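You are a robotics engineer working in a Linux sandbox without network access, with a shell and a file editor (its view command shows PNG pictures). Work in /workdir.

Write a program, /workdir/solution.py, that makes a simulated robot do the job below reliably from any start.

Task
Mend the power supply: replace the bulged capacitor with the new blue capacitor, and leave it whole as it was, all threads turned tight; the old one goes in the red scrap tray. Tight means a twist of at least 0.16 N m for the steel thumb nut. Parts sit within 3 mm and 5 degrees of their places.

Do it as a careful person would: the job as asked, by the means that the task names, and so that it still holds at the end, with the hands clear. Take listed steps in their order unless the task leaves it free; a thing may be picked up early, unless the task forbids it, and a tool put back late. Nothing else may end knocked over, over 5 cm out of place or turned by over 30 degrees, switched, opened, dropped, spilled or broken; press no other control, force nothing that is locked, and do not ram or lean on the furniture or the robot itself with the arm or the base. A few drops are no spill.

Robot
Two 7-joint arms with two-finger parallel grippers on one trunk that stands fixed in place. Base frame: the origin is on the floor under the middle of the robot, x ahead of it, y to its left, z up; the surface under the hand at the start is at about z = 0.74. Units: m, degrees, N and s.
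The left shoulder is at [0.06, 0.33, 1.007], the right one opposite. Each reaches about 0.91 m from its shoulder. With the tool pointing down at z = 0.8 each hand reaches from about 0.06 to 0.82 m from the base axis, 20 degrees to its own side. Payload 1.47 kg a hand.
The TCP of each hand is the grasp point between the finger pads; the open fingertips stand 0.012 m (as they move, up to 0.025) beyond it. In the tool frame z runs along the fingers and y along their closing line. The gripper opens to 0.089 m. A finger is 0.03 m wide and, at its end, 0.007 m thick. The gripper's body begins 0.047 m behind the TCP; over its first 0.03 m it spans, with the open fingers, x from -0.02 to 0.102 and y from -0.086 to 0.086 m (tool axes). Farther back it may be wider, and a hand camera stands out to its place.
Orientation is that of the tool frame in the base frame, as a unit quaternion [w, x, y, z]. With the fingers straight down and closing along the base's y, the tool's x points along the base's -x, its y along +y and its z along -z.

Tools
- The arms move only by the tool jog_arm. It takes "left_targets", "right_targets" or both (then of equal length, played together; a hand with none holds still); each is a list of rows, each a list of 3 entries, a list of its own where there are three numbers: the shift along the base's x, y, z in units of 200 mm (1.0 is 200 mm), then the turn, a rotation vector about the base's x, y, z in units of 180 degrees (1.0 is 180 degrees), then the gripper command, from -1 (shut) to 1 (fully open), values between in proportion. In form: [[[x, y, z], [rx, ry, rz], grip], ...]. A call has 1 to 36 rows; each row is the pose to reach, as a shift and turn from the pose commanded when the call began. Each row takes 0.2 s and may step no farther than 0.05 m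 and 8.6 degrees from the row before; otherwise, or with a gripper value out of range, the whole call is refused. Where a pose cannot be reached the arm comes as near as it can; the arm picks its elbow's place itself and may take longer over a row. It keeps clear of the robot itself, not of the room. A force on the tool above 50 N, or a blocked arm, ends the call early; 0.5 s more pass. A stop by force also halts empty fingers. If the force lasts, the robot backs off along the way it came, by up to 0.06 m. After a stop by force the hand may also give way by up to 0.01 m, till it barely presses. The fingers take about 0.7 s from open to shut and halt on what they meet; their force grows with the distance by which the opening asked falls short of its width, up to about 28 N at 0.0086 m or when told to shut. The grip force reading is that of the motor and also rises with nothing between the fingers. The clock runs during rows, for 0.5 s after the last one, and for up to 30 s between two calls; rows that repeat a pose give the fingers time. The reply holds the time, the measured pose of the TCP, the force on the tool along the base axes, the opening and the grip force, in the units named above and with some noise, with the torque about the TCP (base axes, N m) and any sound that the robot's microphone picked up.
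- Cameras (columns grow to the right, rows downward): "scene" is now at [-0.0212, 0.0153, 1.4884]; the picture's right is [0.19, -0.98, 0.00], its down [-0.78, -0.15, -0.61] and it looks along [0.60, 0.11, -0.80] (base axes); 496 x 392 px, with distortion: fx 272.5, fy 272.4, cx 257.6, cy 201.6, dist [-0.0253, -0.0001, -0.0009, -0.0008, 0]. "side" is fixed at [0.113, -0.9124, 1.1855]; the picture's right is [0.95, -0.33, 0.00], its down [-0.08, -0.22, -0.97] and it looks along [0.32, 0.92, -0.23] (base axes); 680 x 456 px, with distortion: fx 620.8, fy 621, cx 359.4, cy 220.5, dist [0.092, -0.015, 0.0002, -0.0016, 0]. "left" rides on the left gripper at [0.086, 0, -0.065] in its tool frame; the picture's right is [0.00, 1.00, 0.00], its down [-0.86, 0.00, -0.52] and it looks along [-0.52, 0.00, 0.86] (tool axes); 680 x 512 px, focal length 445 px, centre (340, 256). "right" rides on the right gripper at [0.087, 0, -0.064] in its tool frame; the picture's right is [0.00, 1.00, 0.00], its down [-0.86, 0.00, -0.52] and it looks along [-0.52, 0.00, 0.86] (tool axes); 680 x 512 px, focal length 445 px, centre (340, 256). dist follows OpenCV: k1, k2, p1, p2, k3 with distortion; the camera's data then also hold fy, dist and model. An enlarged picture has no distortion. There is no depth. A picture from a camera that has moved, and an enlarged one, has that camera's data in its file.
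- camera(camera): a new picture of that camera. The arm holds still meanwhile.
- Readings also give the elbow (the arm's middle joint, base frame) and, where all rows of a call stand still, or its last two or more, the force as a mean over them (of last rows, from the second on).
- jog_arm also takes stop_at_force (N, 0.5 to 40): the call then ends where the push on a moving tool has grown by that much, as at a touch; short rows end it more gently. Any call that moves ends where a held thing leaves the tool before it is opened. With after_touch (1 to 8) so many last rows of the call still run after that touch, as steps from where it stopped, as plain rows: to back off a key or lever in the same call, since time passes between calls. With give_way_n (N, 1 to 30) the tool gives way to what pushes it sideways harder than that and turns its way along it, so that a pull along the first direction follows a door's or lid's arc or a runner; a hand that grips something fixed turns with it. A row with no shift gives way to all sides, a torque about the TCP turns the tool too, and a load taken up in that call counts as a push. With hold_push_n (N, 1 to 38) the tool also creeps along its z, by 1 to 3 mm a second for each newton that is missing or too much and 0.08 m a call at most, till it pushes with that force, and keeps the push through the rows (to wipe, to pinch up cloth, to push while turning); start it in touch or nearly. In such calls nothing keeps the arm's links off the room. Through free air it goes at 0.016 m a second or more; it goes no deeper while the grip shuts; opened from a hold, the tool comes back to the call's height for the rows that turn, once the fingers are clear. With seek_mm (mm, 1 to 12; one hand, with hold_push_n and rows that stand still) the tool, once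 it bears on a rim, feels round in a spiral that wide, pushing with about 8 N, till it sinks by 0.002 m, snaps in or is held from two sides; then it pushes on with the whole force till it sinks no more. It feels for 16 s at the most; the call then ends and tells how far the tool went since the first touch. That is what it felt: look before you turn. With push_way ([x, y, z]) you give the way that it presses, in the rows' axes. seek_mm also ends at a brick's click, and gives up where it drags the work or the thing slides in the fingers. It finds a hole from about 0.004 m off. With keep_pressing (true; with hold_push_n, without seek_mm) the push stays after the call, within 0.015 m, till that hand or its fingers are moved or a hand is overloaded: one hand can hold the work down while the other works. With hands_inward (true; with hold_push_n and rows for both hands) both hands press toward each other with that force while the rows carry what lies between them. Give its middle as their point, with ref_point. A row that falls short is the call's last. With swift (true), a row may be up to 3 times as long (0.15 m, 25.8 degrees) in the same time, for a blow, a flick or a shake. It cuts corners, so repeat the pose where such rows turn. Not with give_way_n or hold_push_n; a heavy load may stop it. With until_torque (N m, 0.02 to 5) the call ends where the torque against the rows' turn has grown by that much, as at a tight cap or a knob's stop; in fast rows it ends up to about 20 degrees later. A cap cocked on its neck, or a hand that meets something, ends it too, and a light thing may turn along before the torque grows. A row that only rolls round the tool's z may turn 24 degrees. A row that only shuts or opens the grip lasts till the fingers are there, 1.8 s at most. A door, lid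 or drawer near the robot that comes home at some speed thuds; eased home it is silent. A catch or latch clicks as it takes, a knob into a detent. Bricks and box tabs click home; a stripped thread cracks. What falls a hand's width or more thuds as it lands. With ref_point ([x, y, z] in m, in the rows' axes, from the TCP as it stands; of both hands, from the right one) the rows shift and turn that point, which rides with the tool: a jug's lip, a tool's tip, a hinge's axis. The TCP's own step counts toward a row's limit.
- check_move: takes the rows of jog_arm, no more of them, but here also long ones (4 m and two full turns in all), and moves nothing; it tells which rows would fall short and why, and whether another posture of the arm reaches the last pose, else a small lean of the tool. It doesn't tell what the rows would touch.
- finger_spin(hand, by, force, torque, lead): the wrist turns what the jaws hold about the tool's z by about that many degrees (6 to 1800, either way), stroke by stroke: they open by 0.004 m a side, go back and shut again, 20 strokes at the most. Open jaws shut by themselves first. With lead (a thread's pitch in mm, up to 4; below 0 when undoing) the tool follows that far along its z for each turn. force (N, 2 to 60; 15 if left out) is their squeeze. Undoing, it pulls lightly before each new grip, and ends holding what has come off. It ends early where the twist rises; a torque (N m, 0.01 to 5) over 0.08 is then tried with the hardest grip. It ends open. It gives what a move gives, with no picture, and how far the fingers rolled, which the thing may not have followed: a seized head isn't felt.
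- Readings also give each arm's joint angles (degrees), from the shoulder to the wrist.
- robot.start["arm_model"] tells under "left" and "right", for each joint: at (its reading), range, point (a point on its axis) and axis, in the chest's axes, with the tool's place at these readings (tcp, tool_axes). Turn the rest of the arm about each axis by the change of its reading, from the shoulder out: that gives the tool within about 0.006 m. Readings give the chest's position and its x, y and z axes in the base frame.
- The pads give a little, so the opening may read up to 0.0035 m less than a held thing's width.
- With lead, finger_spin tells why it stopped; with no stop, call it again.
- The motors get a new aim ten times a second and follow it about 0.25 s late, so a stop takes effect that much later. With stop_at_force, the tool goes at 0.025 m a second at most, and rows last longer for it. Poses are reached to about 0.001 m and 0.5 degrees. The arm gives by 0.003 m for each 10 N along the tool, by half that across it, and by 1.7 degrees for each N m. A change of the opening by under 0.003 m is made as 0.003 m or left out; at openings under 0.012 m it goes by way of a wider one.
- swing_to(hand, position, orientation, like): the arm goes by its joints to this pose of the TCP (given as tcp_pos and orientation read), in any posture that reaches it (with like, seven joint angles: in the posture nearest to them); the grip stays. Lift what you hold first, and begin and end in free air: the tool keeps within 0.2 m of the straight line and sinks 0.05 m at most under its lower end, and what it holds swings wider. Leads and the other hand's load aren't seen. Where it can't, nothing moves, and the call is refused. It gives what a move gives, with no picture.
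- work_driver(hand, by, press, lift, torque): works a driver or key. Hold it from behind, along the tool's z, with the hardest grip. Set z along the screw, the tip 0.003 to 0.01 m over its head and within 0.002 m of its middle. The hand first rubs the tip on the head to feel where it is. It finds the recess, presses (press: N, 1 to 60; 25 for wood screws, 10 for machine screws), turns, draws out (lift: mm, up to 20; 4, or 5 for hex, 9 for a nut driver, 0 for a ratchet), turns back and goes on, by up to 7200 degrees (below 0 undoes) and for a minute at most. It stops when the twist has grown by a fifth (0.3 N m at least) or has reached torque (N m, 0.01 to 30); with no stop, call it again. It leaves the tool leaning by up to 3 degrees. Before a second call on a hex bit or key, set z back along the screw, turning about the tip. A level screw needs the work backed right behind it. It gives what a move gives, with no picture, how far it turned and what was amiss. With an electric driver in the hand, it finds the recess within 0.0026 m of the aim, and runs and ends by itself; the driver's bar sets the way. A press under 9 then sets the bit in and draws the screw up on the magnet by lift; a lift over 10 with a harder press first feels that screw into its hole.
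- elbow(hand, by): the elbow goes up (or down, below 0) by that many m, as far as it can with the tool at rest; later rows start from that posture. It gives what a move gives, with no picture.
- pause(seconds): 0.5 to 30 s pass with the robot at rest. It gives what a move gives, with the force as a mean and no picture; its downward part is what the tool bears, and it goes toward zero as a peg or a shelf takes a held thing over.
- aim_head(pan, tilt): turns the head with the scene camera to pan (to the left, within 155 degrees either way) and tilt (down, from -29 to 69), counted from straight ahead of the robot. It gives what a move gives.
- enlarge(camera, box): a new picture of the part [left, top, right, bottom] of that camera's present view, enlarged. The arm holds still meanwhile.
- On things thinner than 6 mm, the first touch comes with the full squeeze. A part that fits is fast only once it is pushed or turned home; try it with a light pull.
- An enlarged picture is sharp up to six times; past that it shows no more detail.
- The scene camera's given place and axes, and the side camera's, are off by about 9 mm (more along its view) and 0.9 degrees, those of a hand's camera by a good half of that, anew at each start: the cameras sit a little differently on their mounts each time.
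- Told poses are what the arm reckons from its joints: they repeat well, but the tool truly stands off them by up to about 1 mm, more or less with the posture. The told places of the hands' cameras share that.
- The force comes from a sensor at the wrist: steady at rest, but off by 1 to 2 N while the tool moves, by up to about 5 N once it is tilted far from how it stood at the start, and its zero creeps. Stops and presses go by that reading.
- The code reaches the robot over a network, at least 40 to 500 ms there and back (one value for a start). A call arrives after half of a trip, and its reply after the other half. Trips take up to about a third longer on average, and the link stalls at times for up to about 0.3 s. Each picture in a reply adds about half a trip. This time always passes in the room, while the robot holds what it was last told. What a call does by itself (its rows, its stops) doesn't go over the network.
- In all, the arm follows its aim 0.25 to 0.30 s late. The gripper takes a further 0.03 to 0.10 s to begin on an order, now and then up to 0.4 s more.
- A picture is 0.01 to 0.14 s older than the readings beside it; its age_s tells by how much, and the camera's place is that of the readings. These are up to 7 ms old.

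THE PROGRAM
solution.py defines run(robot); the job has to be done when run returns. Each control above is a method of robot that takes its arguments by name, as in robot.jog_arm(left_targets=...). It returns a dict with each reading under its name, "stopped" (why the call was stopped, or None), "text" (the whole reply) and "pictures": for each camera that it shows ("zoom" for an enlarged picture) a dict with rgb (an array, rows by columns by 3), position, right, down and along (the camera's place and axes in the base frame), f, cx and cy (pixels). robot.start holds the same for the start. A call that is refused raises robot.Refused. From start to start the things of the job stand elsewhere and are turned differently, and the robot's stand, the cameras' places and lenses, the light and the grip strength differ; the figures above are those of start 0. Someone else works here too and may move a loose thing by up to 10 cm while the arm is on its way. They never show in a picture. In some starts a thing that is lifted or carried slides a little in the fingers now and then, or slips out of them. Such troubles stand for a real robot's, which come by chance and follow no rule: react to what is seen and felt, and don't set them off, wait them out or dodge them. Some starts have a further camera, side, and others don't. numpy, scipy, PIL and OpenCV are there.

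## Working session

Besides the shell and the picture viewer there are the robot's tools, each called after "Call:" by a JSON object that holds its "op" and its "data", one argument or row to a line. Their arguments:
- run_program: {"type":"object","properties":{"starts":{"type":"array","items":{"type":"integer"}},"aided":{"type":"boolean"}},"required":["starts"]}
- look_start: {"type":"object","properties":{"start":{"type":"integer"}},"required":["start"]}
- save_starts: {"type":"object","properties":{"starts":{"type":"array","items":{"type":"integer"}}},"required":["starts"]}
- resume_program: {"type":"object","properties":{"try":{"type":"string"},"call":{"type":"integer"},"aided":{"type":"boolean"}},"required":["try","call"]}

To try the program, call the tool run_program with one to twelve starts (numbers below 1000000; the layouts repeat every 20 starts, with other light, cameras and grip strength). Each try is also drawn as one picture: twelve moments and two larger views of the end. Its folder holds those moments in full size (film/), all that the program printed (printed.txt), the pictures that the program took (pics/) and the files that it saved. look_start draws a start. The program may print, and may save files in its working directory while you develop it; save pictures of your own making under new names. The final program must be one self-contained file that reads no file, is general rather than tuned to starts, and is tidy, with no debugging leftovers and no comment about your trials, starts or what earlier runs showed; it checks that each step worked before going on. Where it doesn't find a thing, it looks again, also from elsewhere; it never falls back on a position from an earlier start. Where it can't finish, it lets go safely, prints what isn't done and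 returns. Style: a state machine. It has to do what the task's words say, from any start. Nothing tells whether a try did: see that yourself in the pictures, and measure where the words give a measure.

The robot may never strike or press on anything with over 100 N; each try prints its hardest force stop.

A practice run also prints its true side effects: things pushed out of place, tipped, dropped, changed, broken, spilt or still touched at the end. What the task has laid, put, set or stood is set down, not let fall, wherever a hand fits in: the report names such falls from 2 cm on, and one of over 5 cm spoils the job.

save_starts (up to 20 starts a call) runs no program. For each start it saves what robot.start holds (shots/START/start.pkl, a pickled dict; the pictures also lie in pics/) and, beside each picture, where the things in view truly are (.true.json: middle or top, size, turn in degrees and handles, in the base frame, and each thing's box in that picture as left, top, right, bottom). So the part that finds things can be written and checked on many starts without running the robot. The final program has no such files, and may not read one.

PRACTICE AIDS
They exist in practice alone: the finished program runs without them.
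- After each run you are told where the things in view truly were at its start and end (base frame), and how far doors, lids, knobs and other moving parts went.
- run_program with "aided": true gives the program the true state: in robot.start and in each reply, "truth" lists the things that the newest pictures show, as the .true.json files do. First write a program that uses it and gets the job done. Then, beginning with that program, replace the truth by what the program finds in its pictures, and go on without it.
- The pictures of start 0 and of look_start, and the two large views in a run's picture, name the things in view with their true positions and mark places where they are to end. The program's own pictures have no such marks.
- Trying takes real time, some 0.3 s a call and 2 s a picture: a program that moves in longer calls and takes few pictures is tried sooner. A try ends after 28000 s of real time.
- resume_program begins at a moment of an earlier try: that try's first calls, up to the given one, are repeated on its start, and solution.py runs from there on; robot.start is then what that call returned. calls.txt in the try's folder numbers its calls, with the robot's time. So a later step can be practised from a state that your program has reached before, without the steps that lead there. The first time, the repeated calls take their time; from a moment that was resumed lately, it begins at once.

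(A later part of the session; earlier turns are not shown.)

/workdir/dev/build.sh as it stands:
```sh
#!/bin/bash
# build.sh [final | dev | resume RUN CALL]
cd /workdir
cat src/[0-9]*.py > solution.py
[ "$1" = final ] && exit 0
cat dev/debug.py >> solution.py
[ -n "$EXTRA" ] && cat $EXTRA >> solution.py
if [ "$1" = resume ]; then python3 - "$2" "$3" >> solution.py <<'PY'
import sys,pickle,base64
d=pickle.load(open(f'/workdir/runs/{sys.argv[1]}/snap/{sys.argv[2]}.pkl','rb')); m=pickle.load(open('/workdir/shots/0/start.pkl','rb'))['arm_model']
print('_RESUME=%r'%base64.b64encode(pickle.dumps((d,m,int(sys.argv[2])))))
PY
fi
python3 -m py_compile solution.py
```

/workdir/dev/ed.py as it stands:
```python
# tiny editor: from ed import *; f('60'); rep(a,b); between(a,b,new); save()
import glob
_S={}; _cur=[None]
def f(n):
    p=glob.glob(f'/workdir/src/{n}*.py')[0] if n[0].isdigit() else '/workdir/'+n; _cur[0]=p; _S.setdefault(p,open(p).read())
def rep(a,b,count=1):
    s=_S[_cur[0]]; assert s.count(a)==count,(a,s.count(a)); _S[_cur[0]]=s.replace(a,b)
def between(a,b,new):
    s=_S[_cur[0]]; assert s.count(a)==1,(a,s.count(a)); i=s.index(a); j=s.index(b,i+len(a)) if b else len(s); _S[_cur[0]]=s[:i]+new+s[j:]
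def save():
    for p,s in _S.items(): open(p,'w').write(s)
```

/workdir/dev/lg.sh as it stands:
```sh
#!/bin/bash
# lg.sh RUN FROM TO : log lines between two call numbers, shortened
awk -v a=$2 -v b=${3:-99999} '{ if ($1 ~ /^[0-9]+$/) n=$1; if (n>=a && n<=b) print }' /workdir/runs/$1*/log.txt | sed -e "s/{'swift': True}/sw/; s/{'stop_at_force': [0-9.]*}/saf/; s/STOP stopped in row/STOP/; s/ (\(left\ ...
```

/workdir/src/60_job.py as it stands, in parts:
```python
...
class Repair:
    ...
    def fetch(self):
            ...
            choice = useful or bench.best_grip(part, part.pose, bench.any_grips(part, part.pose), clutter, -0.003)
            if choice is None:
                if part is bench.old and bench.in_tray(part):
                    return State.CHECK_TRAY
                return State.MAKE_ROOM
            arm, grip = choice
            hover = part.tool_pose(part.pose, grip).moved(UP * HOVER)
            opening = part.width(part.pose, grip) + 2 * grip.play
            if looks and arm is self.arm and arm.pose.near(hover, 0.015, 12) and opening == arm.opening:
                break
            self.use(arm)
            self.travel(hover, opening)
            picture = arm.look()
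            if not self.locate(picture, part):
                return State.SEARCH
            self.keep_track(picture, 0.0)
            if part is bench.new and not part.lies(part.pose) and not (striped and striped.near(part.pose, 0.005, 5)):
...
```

Call:
{"op": "resume_program", "data": {
  "try": "030_start0",
  "call": 353,
  "aided": true
}}

```text
start 0: the program ran to its end; ended at 1763 s after 464 calls; force stops 0; side effects: none; picture: runs/031_start0/film.png
truly, at the start (base frame, m): green capacitor cover middle [0.545, 0.165, 0.821], turned -90.0 degrees; blue capacitor middle [0.457, 0.005, 0.753], turned -39.0 degrees; steel thumb nut middle [0.545, 0.247, 0.858], turned -90.0 degrees; steel thumb nut middle [0.545, 0.083, 0.858], turned -90.0 degrees; red scrap tray top [0.424, 0.287, 0.744], turned -81.0 degrees; small plywood block middle [0.55, -0.04, 0.749], turned -90.0 degrees; red scrap tray middle [0.424, 0.287, 0.754], turned -81.0 degrees; power supply chassis middle [0.59, 0.165, 0.8], turned -90.0 degrees
truly, at the end (base frame, m): aluminium clamp bar middle [0.463, 0.125, 0.743], turned -87.0 degrees; red insulating strip middle [0.545, 0.165, 0.84], turned 90.0 degrees; green capacitor cover middle [0.317, 0.275, 0.77], turned -90.0 degrees; blue capacitor middle [0.545, 0.211, 0.811], turned -90.0 degrees; blue capacitor middle [0.545, 0.165, 0.81], turned -89.0 degrees; blue capacitor middle [0.545, 0.119, 0.811], turned -90.0 degrees; steel thumb nut middle [0.355, -0.188, 0.747], turned -19.0 degrees; steel thumb nut middle [0.629, -0.015, 0.747], turned -106.0 degrees; bulged capacitor middle [0.425, 0.287, 0.771], turned -81.0 degrees; red scrap tray top [0.423, 0.288, 0.744], turned -82.0 degrees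; red scrap tray middle [0.423, 0.288, 0.754], turned -82.0 degrees
383 fetch: the insulating strip does not keep its place
395 fetch: the insulating strip does not keep its place
817 Not done: the cover is not in its place; the insulating strip is not in its place; the left thumb nut is not in its place; the right thumb nut is not in its place; the left thumb nut is not known to be tight; the right thumb nut is not known to be tight
```

```bash
cd /workdir && grep -E '^==|PRINT' runs/031_start0/log.txt | cut -c1-70 | head -70
```

```text
== fetch insulating strip (call 353, t=827)
== make_room insulating strip (call 353, t=827)
== drag_out insulating strip (call 353, t=827)
== search insulating strip (call 355, t=830)
== fetch insulating strip (call 363, t=852)
== make_room insulating strip (call 363, t=852)
== fetch cover (call 363, t=852)
== park cover (call 368, t=866)
== fetch insulating strip (call 373, t=881)
PRINT fetch: the insulating strip does not keep its place
== recover insulating strip (call 383, t=889)
== fetch insulating strip (call 385, t=892)
PRINT fetch: the insulating strip does not keep its place
== recover insulating strip (call 395, t=899)
== fetch insulating strip (call 397, t=902)
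== park insulating strip (call 403, t=912)
== fetch insulating strip (call 409, t=934)
== put_on insulating strip (call 415, t=946)
== search insulating strip (call 425, t=961)
== fetch insulating strip (call 431, t=967)
== park insulating strip (call 436, t=988)
== fetch insulating strip (call 441, t=1001)
== put_on insulating strip (call 447, t=1011)
== search insulating strip (call 457, t=1028)
== fetch insulating strip (call 463, t=1033)
== park insulating strip (call 468, t=1054)
== fetch insulating strip (call 473, t=1067)
== put_on insulating strip (call 479, t=1077)
== search insulating strip (call 489, t=1093)
== fetch insulating strip (call 495, t=1098)
== park insulating strip (call 500, t=1118)
== fetch insulating strip (call 505, t=1132)
== put_on insulating strip (call 511, t=1142)
== search insulating strip (call 521, t=1158)
== fetch insulating strip (call 527, t=1163)
== park insulating strip (call 532, t=1183)
== fetch insulating strip (call 537, t=1196)
== put_on insulating strip (call 543, t=1206)
== search insulating strip (call 553, t=1222)
== fetch insulating strip (call 559, t=1227)
== park insulating strip (call 564, t=1248)
== fetch insulating strip (call 569, t=1262)
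== put_on insulating strip (call 575, t=1272)
== search insulating strip (call 585, t=1288)
== fetch insulating strip (call 591, t=1293)
== park insulating strip (call 596, t=1314)
== fetch insulating strip (call 601, t=1328)
== put_on insulating strip (call 607, t=1338)
== search insulating strip (call 617, t=1354)
== fetch insulating strip (call 623, t=1359)
== park insulating strip (call 628, t=1380)
== fetch insulating strip (call 633, t=1393)
== put_on insulating strip (call 639, t=1403)
== search insulating strip (call 649, t=1419)
== fetch insulating strip (call 655, t=1424)
== park insulating strip (call 660, t=1445)
== fetch insulating strip (call 665, t=1459)
== put_on insulating strip (call 671, t=1468)
== search insulating strip (call 681, t=1484)
== fetch insulating strip (call 687, t=1489)
== park insulating strip (call 692, t=1511)
== fetch insulating strip (call 697, t=1524)
== put_on insulating strip (call 703, t=1534)
== search insulating strip (call 713, t=1550)
== fetch insulating strip (call 719, t=1555)
== park insulating strip (call 724, t=1576)
== fetch insulating strip (call 729, t=1589)
== put_on insulating strip (call 735, t=1599)
== search insulating strip (call 745, t=1615)
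== fetch insulating strip (call 751, t=1620)
```

View /workdir/runs/031_start0/film.png

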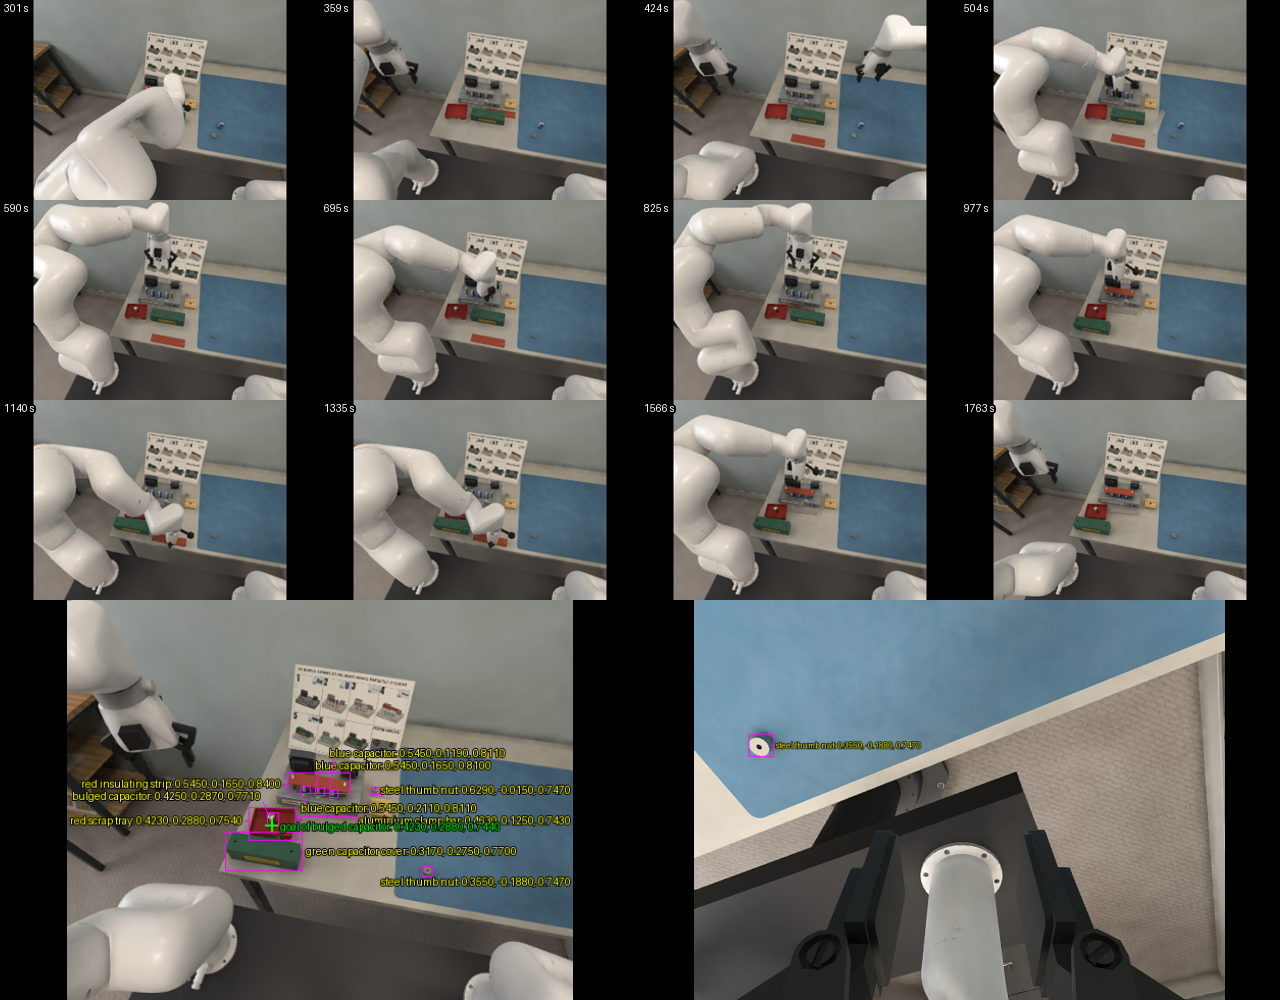

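```bash
cd /workdir && W=170 dev/lg.sh 031_start0 353 409 | grep -v 'fit \(NUT\|BLOCK\|TRAY\|OLD\|LYING\)'
```

```text
 354 t=829.6 l n=6 d=[-51.6 30.7 -69.4] r=86.7 sw p=[0.4903 0.1485 0.9403] y=171.9 l=[0.2 0.1] F=[-0.6, 0.6, -0.3] Tz=-0.01 w=0.0888 g=0.0 J7=18 
 355 camera 'left'
 fit STRIP pic355 r=0.01 [0.4723 0.1396 0.7595] d=[ -5.9 -10.7 0. ] yaw=-92.26 sup=0.30 seen=1.00 tint=1.00 no 0.2s
== search insulating strip (call 355, t=830)
 356 t=831.1 l n=2 d=[23.5 -3.4 69.8] r=0.1 sw p=[0.5142 0.145 1.0103] y=171.7 l=[ 0.1 -0. ] F=[0.1, 0.5, -0.4] Tz=-0.02 w=0.0888 g=0.1 J7=20 
 357 camera 'left'
 358 t=833.1 l n=6 d=[-40.9 -30.4 -0.1] r=90.0 sw p=[0.4729 0.1141 1.01 ] y=81.7 l=[-0.2 0. ] F=[0.0, 0.4, -0.2] Tz=-0.02 w=0.0888 g=0.1 J7=-54 
 359 elbow {'hand': 'left', 'by': 0.2}
 360 camera 'left'
 fit COVER pic357 r=0.01 [0.4121 0.0855 0.8 ] d=[-0.7 -0.1 0. ] yaw=-90.96 sup=0.93 seen=1.00 tint=0.88 OK 0.3s
 fit COVER pic360 r=0.01 [0.4114 0.0867 0.8 ] d=[-0.7 1.3 0. ] yaw=-90.73 sup=0.96 seen=0.48 tint=1.00 OK 0.3s
 361 t=845.9 l n=10 d=[-143.1 325.4 67. ] r=120.4 sw p=[0.3295 0.4394 1.0773] y=-157.9 l=[-0.4 0. ] F=[0.1, 0.1, -0.4] Tz=-0.01 w=0.0888 g=0.2 J7=29 
 362 elbow {'hand': 'left', 'by': 0.2}
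 363 swing_to {'hand': 'left', 'position': [0.3299, 0.4399, 1.077], 'like': [-22, -37, 0, 131, 0, 85, 0], 'orientation': [0.0, 0.9813491630835448, 0.19223376424350158, 0.
== fetch insulating strip (call 363, t=852)
== make_room insulating strip (call 363, t=852)
== fetch cover (call 363, t=852)
 364 t=856.7 l n=13 d=[ 81.5 -424.3 -212.4] r=113.1 sw p=[0.4114 0.0152 0.8652] y=89.1 l=[0.1 0.2] F=[-0.2, 0.2, -0.6] Tz=0.0 w=0.0701 g=0.1 J7=-45 
 365 camera 'left'
 fit COVER pic365 r=0.02 [0.4121 0.0866 0.8 ] d=[0. 1.2 0. ] yaw=-90.66 sup=0.97 seen=0.54 tint=0.85 OK 0.2s
 366 t=862.8 l n=11 d=[ 0.1 1.4 -65.3] r=0.3 saf p=[0.4119 0.0169 0.7992] y=89.1 l=[0.1 0.2] F=[-0.4, 0.3, -0.5] Tz=-0.01 w=0.0701 g=0.1 J7=-42 
 367 t=864.4 l n=1 d=[0. 0. 0.] r=0.0 p=[0.4117 0.017 0.7993] y=89.1 l=[0.2 0.2] F=[-0.2, 0.7, -0.4] Tz=-0.02 w=0.0563 g=27.6 J7=-41 
 368 t=865.8 l n=4 d=[ 0. 0. 30.] r=0.0 p=[0.4117 0.017 0.8295] y=89.2 l=[-0.1 0.1] F=[-0.4, 0.6, -2.0] Tz=0.0 w=0.0563 g=28.0 J7=-44 
== park cover (call 368, t=866)
 369 t=873.1 l n=18 d=[-95.2 188.6 14.8] r=0.4 p=[0.3157 0.2059 0.8437] y=89.6 l=[-0.1 -0.1] F=[-0.5, 0.5, -2.0] Tz=-0.01 w=0.0563 g=27.9 J7=-71 
 370 t=877.1 l n=15 d=[ 0.2 -0.1 -52.9] r=0.1 saf p=[0.3166 0.205 0.7991] y=89.6 l=[0.4 0.1] F=[-0.2, 0.4, -0.1] Tz=0.0 w=0.056 g=27.9 J7=-70 STOP 11
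 371 t=878.1 l n=1 d=[0. 0. 0.] r=0.0 p=[0.3166 0.205 0.7991] y=89.6 l=[0.2 0.1] F=[0.0, 0.4, -0.5] Tz=-0.01 w=0.0616 g=0.0 J7=-70 
 372 t=879.2 l n=1 d=[0. 0. 0.] r=0.0 p=[0.3166 0.205 0.7991] y=89.6 l=[0.2 0.1] F=[-0.1, 0.5, -0.5] Tz=-0.01 w=0.0704 g=0.1 J7=-70 
 373 t=880.8 l n=5 d=[ 0. -0.2 65. ] r=0.0 p=[0.3157 0.2053 0.8646] y=89.6 l=[ 0.3 -0. ] F=[-0.2, 0.4, -0.4] Tz=-0.01 w=0.0704 g=0.1 J7=-70 
== fetch insulating strip (call 373, t=881)
 374 t=883.0 l n=6 d=[ 144.8 -137.2 -29.3] r=10.4 sw p=[0.4614 0.0677 0.8345] y=79.2 l=[-0.2 0. ] F=[-0.3, 0.3, -0.8] Tz=-0.01 w=0.0464 g=0.0 J7=-64 
 375 camera 'left'
 fit STRIP pic375 r=0.01 [0.4761 0.1375 0.7633] d=[0.8 1.1 0. ] yaw=79.32 sup=0.71 seen=0.82 tint=1.00 OK 0.1s
 376 t=884.9 l n=1 d=[0.8 1.1 0.2] r=0.2 sw p=[0.4618 0.0691 0.8346] y=79.2 l=[-0.2 0. ] F=[-0.5, 0.4, -0.5] Tz=-0.01 w=0.0397 g=0.2 J7=-64 
 377 camera 'left'
 fit STRIP pic377 r=0.01 [0.4762 0.1375 0.7633] d=[0.1 0.1 0. ] yaw=79.31 sup=0.69 seen=0.83 tint=1.00 OK 0.1s
 378 t=886.4 l n=1 d=[0.1 0. 0.1] r=0.1 sw p=[0.4618 0.0691 0.8355] y=79.2 l=[-0.2 0. ] F=[-0.2, 0.6, -0.4] Tz=-0.01 w=0.0397 g=0.1 J7=-64 
 379 camera 'left'
 fit STRIP pic379 r=0.01 [0.4763 0.1377 0.7633] d=[0.1 0.2 0. ] yaw=79.31 sup=0.71 seen=0.84 tint=1.00 OK 0.1s
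 380 t=887.8 l n=1 d=[ 0.1 0.2 -0.1] r=0.0 sw p=[0.4618 0.0691 0.8354] y=79.2 l=[-0.2 0. ] F=[-0.2, 0.5, -0.5] Tz=-0.01 w=0.0397 g=0.1 J7=-64 
 381 camera 'left'
 fit STRIP pic381 r=0.01 [0.4763 0.1377 0.7633] d=[ 0. -0.1 0. ] yaw=79.31 sup=0.69 seen=0.84 tint=1.00 OK 0.1s
 382 t=889.2 l n=1 d=[ 0.1 -0. -0.1] r=0.0 sw p=[0.4618 0.0691 0.8354] y=79.2 l=[-0.2 0. ] F=[-0.4, 0.5, -0.4] Tz=-0.01 w=0.0397 g=0.1 J7=-64 
 383 camera 'left'
 fit STRIP pic383 r=0.01 [0.4763 0.1377 0.7633] d=[-0. 0. 0.] yaw=79.32 sup=0.69 seen=0.84 tint=1.00 OK 0.1s
PRINT fetch: the insulating strip does not keep its place
== recover insulating strip (call 383, t=889)
 384 t=890.7 l n=1 d=[0. 0. 0.] r=0.0 p=[0.4618 0.0692 0.8351] y=79.4 l=[0. 0.2] F=[-0.2, 0.2, -0.8] Tz=-0.01 w=0.0515 g=0.0 J7=-63 
 385 t=891.9 l n=3 d=[ 0. 0. 40.] r=0.0 p=[0.4622 0.0694 0.8753] y=79.4 l=[ 0. -0.] F=[-0.7, 0.7, -0.5] Tz=-0.01 w=0.0515 g=0.1 J7=-65 
== fetch insulating strip (call 385, t=892)
 386 t=893.1 l n=2 d=[ -0. -0. -40.1] r=0.0 sw p=[0.4618 0.0693 0.8353] y=79.4 l=[ 0. -0.] F=[-0.1, 0.4, -0.4] Tz=-0.01 w=0.0397 g=0.0 J7=-63 
 387 camera 'left'
 fit STRIP pic387 r=0.01 [0.4762 0.1374 0.7633] d=[-0.2 -0.3 0. ] yaw=79.31 sup=0.70 seen=0.84 tint=1.00 OK 0.1s
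 388 t=894.5 l n=1 d=[-0.1 -0.3 -0. ] r=0.0 sw p=[0.4616 0.0694 0.8353] y=79.4 l=[ 0. -0.] F=[-0.1, 0.5, -0.5] Tz=-0.01 w=0.0397 g=0.0 J7=-63 
 389 camera 'left'
 fit STRIP pic389 r=0.01 [0.4762 0.1373 0.7633] d=[ 0. -0.1 0. ] yaw=79.32 sup=0.70 seen=0.85 tint=1.00 OK 0.1s
 390 t=896.0 l n=1 d=[ 0.1 -0.2 -0. ] r=0.0 sw p=[0.462 0.0682 0.8353] y=79.4 l=[ 0. -0.] F=[0.0, 0.7, -0.4] Tz=-0.01 w=0.0397 g=0.0 J7=-63 
 391 camera 'left'
 fit STRIP pic391 r=0.01 [0.4764 0.1374 0.7633] d=[0.2 0.1 0. ] yaw=79.29 sup=0.72 seen=0.84 tint=1.00 OK 0.1s
 392 t=897.4 l n=1 d=[ 0.1 0.2 -0. ] r=0.1 sw p=[0.4619 0.0682 0.8352] y=79.4 l=[ 0. -0.] F=[-0.1, 0.6, -0.4] Tz=-0.01 w=0.0397 g=0.0 J7=-63 
 393 camera 'left'
 fit STRIP pic393 r=0.01 [0.4764 0.1374 0.7633] d=[ 0. -0. 0.] yaw=79.29 sup=0.69 seen=0.84 tint=1.00 OK 0.1s
 394 t=898.9 l n=1 d=[ 0.1 0.1 -0. ] r=0.0 sw p=[0.4628 0.0696 0.8353] y=79.4 l=[ 0. -0.] F=[0.3, 0.5, -0.4] Tz=0.0 w=0.0397 g=0.0 J7=-63 
 395 camera 'left'
 fit STRIP pic395 r=0.01 [0.4763 0.1376 0.7633] d=[-0.1 0.2 0. ] yaw=79.31 sup=0.70 seen=0.85 tint=1.00 OK 0.1s
PRINT fetch: the insulating strip does not keep its place
== recover insulating strip (call 395, t=899)
 396 t=900.3 l n=1 d=[0. 0. 0.] r=0.0 p=[0.4628 0.0695 0.8353] y=79.4 l=[ 0. -0.] F=[0.1, 0.5, -0.4] Tz=0.0 w=0.0515 g=0.3 J7=-63 
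 397 t=901.6 l n=3 d=[ 0. 0. 40.] r=0.0 p=[0.4628 0.0695 0.8748] y=79.4 l=[ 0. -0.] F=[-0.2, 0.4, -0.5] Tz=-0.01 w=0.0515 g=0.0 J7=-65 
== fetch insulating strip (call 397, t=902)
 398 t=903.1 l n=1 d=[ -0.4 -0. -40. ] r=0.0 sw p=[0.462 0.0691 0.8352] y=79.4 l=[ 0. -0.] F=[-0.3, 0.3, -0.1] Tz=-0.01 w=0.0397 g=0.0 J7=-63 
 399 camera 'left'
 fit STRIP pic399 r=0.01 [0.4762 0.1376 0.7633] d=[-0.1 0. 0. ] yaw=79.31 sup=0.70 seen=0.84 tint=1.00 OK 0.1s
 400 t=908.9 l n=18 d=[ -0.2 -0. -74. ] r=0.0 saf p=[0.4616 0.069 0.7681] y=79.4 l=[ 0. -0.] F=[-0.4, 0.6, -0.6] Tz=0.0 w=0.0397 g=0.2 J7=-60 STOP 15
 401 t=909.8 l n=1 d=[0. 0. 1.1] r=0.0 p=[0.4618 0.0691 0.7695] y=79.4 l=[ 0. -0.] F=[-0.2, 0.6, -0.7] Tz=-0.02 w=0.0397 g=0.1 J7=-60 
 402 t=911.0 l n=1 d=[0. 0. 0.] r=0.0 p=[0.4619 0.0688 0.7705] y=79.4 l=[ 0. -0.] F=[-0.5, 0.9, 2.3] Tz=0.0 w=0.004 g=25.0 J7=-60 
 403 t=912.5 l n=4 d=[ 0. 0. 30.] r=0.0 p=[0.4618 0.0693 0.7994] y=79.4 l=[-0.1 0.1] F=[-0.3, 0.6, -0.9] Tz=-0.01 w=0.004 g=26.1 J7=-62 
== park insulating strip (call 403, t=912)
 404 t=920.5 l n=36 d=[-179.3 62.7 43.9] r=190.7 p=[0.2828 0.1318 0.8431] y=-89.5 l=[-2.2 35.1] F=[-1.0, 0.1, -1.2] Tz=0.01 w=0.004 g=25.7 J7=109 
 405 t=921.4 l n=1 d=[ -0.1 0. -23.7] r=0.1 p=[0.2825 0.1318 0.8197] y=-89.5 l=[-2.2 35.1] F=[-0.7, 0.1, -1.2] Tz=0.01 w=0.004 g=26.1 J7=109 
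 406 t=929.4 l n=36 d=[ 0. 0. -59.5] r=0.0 saf p=[0.2826 0.1316 0.7648] y=-89.5 l=[-2.2 35.1] F=[-0.8, 0.2, -0.3] Tz=0.02 w=0.004 g=24.9 J7=108 STOP 34
 407 t=930.8 l n=1 d=[0. 0. 0.] r=0.0 p=[0.2826 0.1316 0.7653] y=-89.5 l=[-2.1 35.2] F=[-0.8, 0.0, 1.3] Tz=0.01 w=0.0099 g=0.1 J7=108 
 408 t=931.8 l n=1 d=[0. 0. 0.] r=0.0 p=[0.2825 0.1316 0.7646] y=-89.3 l=[-2.3 35.1] F=[-1.3, -0.3, 1.1] Tz=0.01 w=0.0179 g=0.1 J7=108 
 409 t=933.5 l n=5 d=[18.4 1.2 59.1] r=0.0 p=[0.3003 0.1331 0.8242] y=-89.4 l=[-2.3 34.9] F=[-0.8, -0.2, -0.7] Tz=-0.01 w=0.0179 g=0.1 J7=109 
== fetch insulating strip (call 409, t=934)
```

```bash
cd /workdir && PYTHONPATH=dev python3 - <<'EOF'
from ed import *
f('60')
rep("and opening == arm.opening:","and abs(opening - arm.opening) < 0.002:")
save()
EOF
dev/build.sh dev
```

```text
(no output)
```

Call:
{"op": "run_program", "data": {
  "starts": [6,8,9,10,11,12,13],
  "aided": true
}}

```text
start 6: the program ran to its end; ended at 438 s after 157 calls; force stops 0; side effects: none; picture: runs/032_start6/film.png
truly, at the start (base frame, m): green capacitor cover middle [0.545, 0.115, 0.821], turned -90.0 degrees; blue capacitor middle [0.445, -0.04, 0.753], turned 13.0 degrees; steel thumb nut middle [0.545, 0.197, 0.858], turned -90.0 degrees; steel thumb nut middle [0.545, 0.033, 0.858], turned -90.0 degrees; red scrap tray top [0.335, 0.153, 0.744], turned -107.0 degrees; small plywood block middle [0.55, -0.09, 0.749], turned -90.0 degrees; red scrap tray middle [0.335, 0.153, 0.754], turned -107.0 degrees; power supply chassis middle [0.59, 0.115, 0.8], turned -90.0 degrees
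truly, at the end (base frame, m): aluminium clamp bar middle [0.27, -0.017, 0.743], turned -90.0 degrees; red insulating strip middle [0.371, -0.128, 0.742], turned -45.0 degrees; green capacitor cover middle [0.419, 0.046, 0.77], turned -105.0 degrees; blue capacitor middle [0.545, 0.161, 0.811], turned -90.0 degrees; blue capacitor middle [0.632, -0.077, 0.767], turned -164.0 degrees; blue capacitor middle [0.545, 0.069, 0.811], turned -90.0 degrees; steel thumb nut middle [0.37, -0.228, 0.747], turned -107.0 degrees; steel thumb nut middle [0.478, -0.122, 0.747], turned -29.0 degrees; bulged capacitor middle [0.545, 0.115, 0.811], turned -90.0 degrees; red scrap tray top [0.335, 0.153, 0.744], turned -107.0 degrees; red scrap tray middle [0.335, 0.153, 0.754], turned -107.0 degrees
97 park: the load left the left hand
138 park: the clamp bar did not come to rest where it should
141 park: the clamp bar did not come to rest where it should
144 park: the clamp bar did not come to rest where it should
147 park: the clamp bar did not come to rest where it should
150 park: the clamp bar did not come to rest where it should
157 Not done: the new capacitor is not in its place; the cover is not in its place; the insulating strip is not in its place; the clamp bar is not in its place; the left thumb nut is not in its place; the right thumb nut is not in its place; the left thumb nut is not known to be tight; the right thumb nut is not known to be tight; the bulged capacitor is not in the scrap tray

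start 8: the program ran to its end; ended at 784 s after 315 calls; force stops 0; side effects: none; picture: runs/032_start8/film.png
truly, at the start (base frame, m): green capacitor cover middle [0.545, 0.015, 0.821], turned -90.0 degrees; blue capacitor middle [0.422, -0.114, 0.753], turned 116.0 degrees; steel thumb nut middle [0.545, 0.097, 0.858], turned -90.0 degrees; steel thumb nut middle [0.545, -0.067, 0.858], turned -90.0 degrees; red scrap tray top [0.373, 0.102, 0.744], turned -104.0 degrees; small plywood block middle [0.55, -0.19, 0.749], turned -90.0 degrees; red scrap tray middle [0.373, 0.102, 0.754], turned -104.0 degrees; power supply chassis middle [0.59, 0.015, 0.8], turned -90.0 degrees
truly, at the end (base frame, m): green capacitor cover middle [0.545, 0.015, 0.821], turned -90.0 degrees; blue capacitor middle [0.545, 0.015, 0.81], turned -90.0 degrees; steel thumb nut middle [0.545, 0.097, 0.858], turned 27.0 degrees; steel thumb nut middle [0.544, -0.067, 0.858], turned 59.0 degrees; bulged capacitor middle [0.374, 0.101, 0.771], turned -90.0 degrees; red scrap tray top [0.373, 0.102, 0.744], turned -104.0 degrees
315 The supply is mended: left thumb nut 0.23 N m, right thumb nut 0.25 N m

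start 9: the program ran to its end; ended at 822 s after 342 calls; force stops 0; side effects: scrap tray tipped; ht nut1 on the floor; scrap tray on the floor; picture: runs/032_start9/film.png
truly, at the start (base frame, m): green capacitor cover middle [0.545, -0.035, 0.821], turned -90.0 degrees; blue capacitor middle [0.475, -0.081, 0.753], turned -73.0 degrees; steel thumb nut middle [0.545, 0.047, 0.858], turned -90.0 degrees; steel thumb nut middle [0.545, -0.117, 0.858], turned -90.0 degrees; red scrap tray top [0.384, -0.031, 0.744], turned -87.0 degrees; small plywood block middle [0.55, -0.24, 0.749], turned -90.0 degrees; red scrap tray middle [0.384, -0.031, 0.754], turned -87.0 degrees; power supply chassis middle [0.59, -0.035, 0.8], turned -90.0 degrees
truly, at the end (base frame, m): green capacitor cover middle [0.545, -0.035, 0.821], turned -90.0 degrees; blue capacitor middle [0.545, -0.035, 0.81], turned -90.0 degrees; steel thumb nut middle [0.545, -0.117, 0.858], turned 11.0 degrees; steel thumb nut middle [0.809, -0.058, 0.012], turned -175.0 degrees; bulged capacitor middle [0.287, -0.103, 0.767], turned -1.0 degrees; small plywood block middle [0.55, -0.24, 0.749], turned -90.0 degrees
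240 start_nut: the load left the right hand
320 park: the left arm fell short of its goal
322 park: the left arm fell short of its goal
326 park: the left thumb nut did not come to rest where it should
330 park: the left thumb nut did not come to rest where it should
334 park: the left thumb nut did not come to rest where it should
342 Not done: the left thumb nut is not in its place; the left thumb nut is not known to be tight

start 10: the program ran to its end; ended at 1053 s after 442 calls; force stops 0; side effects: none; picture: runs/032_start10/film.png
truly, at the start (base frame, m): green capacitor cover middle [0.495, 0.065, 0.821], turned -90.0 degrees; blue capacitor middle [0.401, -0.119, 0.753], turned -117.0 degrees; steel thumb nut middle [0.495, 0.147, 0.858], turned -90.0 degrees; steel thumb nut middle [0.495, -0.017, 0.858], turned -90.0 degrees; red scrap tray top [0.345, 0.077, 0.744], turned -93.0 degrees; small plywood block middle [0.5, -0.14, 0.749], turned -90.0 degrees; red scrap tray middle [0.345, 0.077, 0.754], turned -93.0 degrees; power supply chassis middle [0.54, 0.065, 0.8], turned -90.0 degrees
truly, at the end (base frame, m): green capacitor cover middle [0.495, 0.065, 0.821], turned -90.0 degrees; blue capacitor middle [0.495, 0.065, 0.81], turned -90.0 degrees; steel thumb nut middle [0.495, 0.147, 0.858], turned 83.0 degrees; steel thumb nut middle [0.495, -0.017, 0.858], turned 49.0 degrees; bulged capacitor middle [0.345, 0.076, 0.771], turned -100.0 degrees; red scrap tray top [0.345, 0.077, 0.744], turned -93.0 degrees
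51 park: the load left the left hand
114 park: jog_arm was refused: row 1 steps farther than a row can; nothing moved
117 park: the left arm fell short of its goal
120 park: the left arm fell short of its goal
254 fetch: the load left the left hand
287 put_on: the load left the left hand
441 The supply is mended: left thumb nut 0.25 N m, right thumb nut 0.26 N m

start 11: the program ran to its end; ended at 783 s after 330 calls; force stops 0; side effects: none; picture: runs/032_start11/film.png
truly, at the start (base frame, m): green capacitor cover middle [0.495, 0.065, 0.821], turned -90.0 degrees; blue capacitor middle [0.609, -0.132, 0.753], turned -141.0 degrees; steel thumb nut middle [0.495, 0.147, 0.858], turned -90.0 degrees; steel thumb nut middle [0.495, -0.017, 0.858], turned -90.0 degrees; red scrap tray top [0.368, 0.179, 0.744], turned -112.0 degrees; small plywood block middle [0.5, -0.14, 0.749], turned -90.0 degrees; red scrap tray middle [0.368, 0.179, 0.754], turned -112.0 degrees; power supply chassis middle [0.54, 0.065, 0.8], turned -90.0 degrees
truly, at the end (base frame, m): green capacitor cover middle [0.495, 0.065, 0.821], turned -90.0 degrees; blue capacitor middle [0.495, 0.065, 0.81], turned -90.0 degrees; steel thumb nut middle [0.495, 0.147, 0.858], turned 77.0 degrees; steel thumb nut middle [0.495, -0.017, 0.858], turned -128.0 degrees; bulged capacitor middle [0.368, 0.177, 0.771], turned -80.0 degrees; red scrap tray top [0.368, 0.179, 0.744], turned -112.0 degrees; red scrap tray middle [0.368, 0.179, 0.754], turned -112.0 degrees
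330 The supply is mended: left thumb nut 0.23 N m, right thumb nut 0.26 N m

start 12: the program ran to its end; ended at 1191 s after 501 calls; force stops 0; side effects: none; picture: runs/032_start12/film.png
truly, at the start (base frame, m): green capacitor cover middle [0.658, 0.042, 0.821], turned -45.0 degrees; blue capacitor middle [0.636, -0.101, 0.753], turned 106.0 degrees; steel thumb nut middle [0.6, 0.1, 0.858], turned -45.0 degrees; steel thumb nut middle [0.716, -0.016, 0.858], turned -45.0 degrees; red scrap tray top [0.475, -0.015, 0.744], turned -75.0 degrees; red scrap tray middle [0.475, -0.015, 0.754], turned -75.0 degrees
truly, at the end (base frame, m): green capacitor cover middle [0.658, 0.043, 0.821], turned -45.0 degrees; blue capacitor middle [0.658, 0.042, 0.81], turned -45.0 degrees; steel thumb nut middle [0.6, 0.1, 0.858], turned 85.0 degrees; steel thumb nut middle [0.715, -0.016, 0.858], turned 21.0 degrees; bulged capacitor middle [0.474, -0.014, 0.771], turned -40.0 degrees; red scrap tray top [0.475, -0.015, 0.744], turned -75.0 degrees
214 the new capacitor does not stand true in its socket
246 the new capacitor does not stand true in its socket
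308 park: the load left the right hand
501 The supply is mended: left thumb nut 0.25 N m, right thumb nut 0.27 N m

start 13: the program ran to its end; ended at 797 s after 340 calls; force stops 0; side effects: none; picture: runs/032_start13/film.png
truly, at the start (base frame, m): green capacitor cover middle [0.495, 0.065, 0.821], turned -90.0 degrees; blue capacitor middle [0.39, 0.005, 0.753], turned -131.0 degrees; steel thumb nut middle [0.495, 0.147, 0.858], turned -90.0 degrees; steel thumb nut middle [0.495, -0.017, 0.858], turned -90.0 degrees; red scrap tray top [0.342, 0.189, 0.744], turned -100.0 degrees; small plywood block middle [0.5, -0.14, 0.749], turned -90.0 degrees; red scrap tray middle [0.342, 0.189, 0.754], turned -100.0 degrees; power supply chassis middle [0.54, 0.065, 0.8], turned -90.0 degrees
truly, at the end (base frame, m): green capacitor cover middle [0.495, 0.065, 0.821], turned -90.0 degrees; blue capacitor middle [0.495, 0.065, 0.81], turned -90.0 degrees; steel thumb nut middle [0.495, 0.147, 0.858], turned 95.0 degrees; steel thumb nut middle [0.495, -0.017, 0.858], turned -128.0 degrees; bulged capacitor middle [0.342, 0.189, 0.771], turned -80.0 degrees; red scrap tray top [0.342, 0.189, 0.744], turned -100.0 degrees; red scrap tray middle [0.342, 0.189, 0.754], turned -100.0 degrees
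340 The supply is mended: left thumb nut 0.23 N m, right thumb nut 0.24 N m
```

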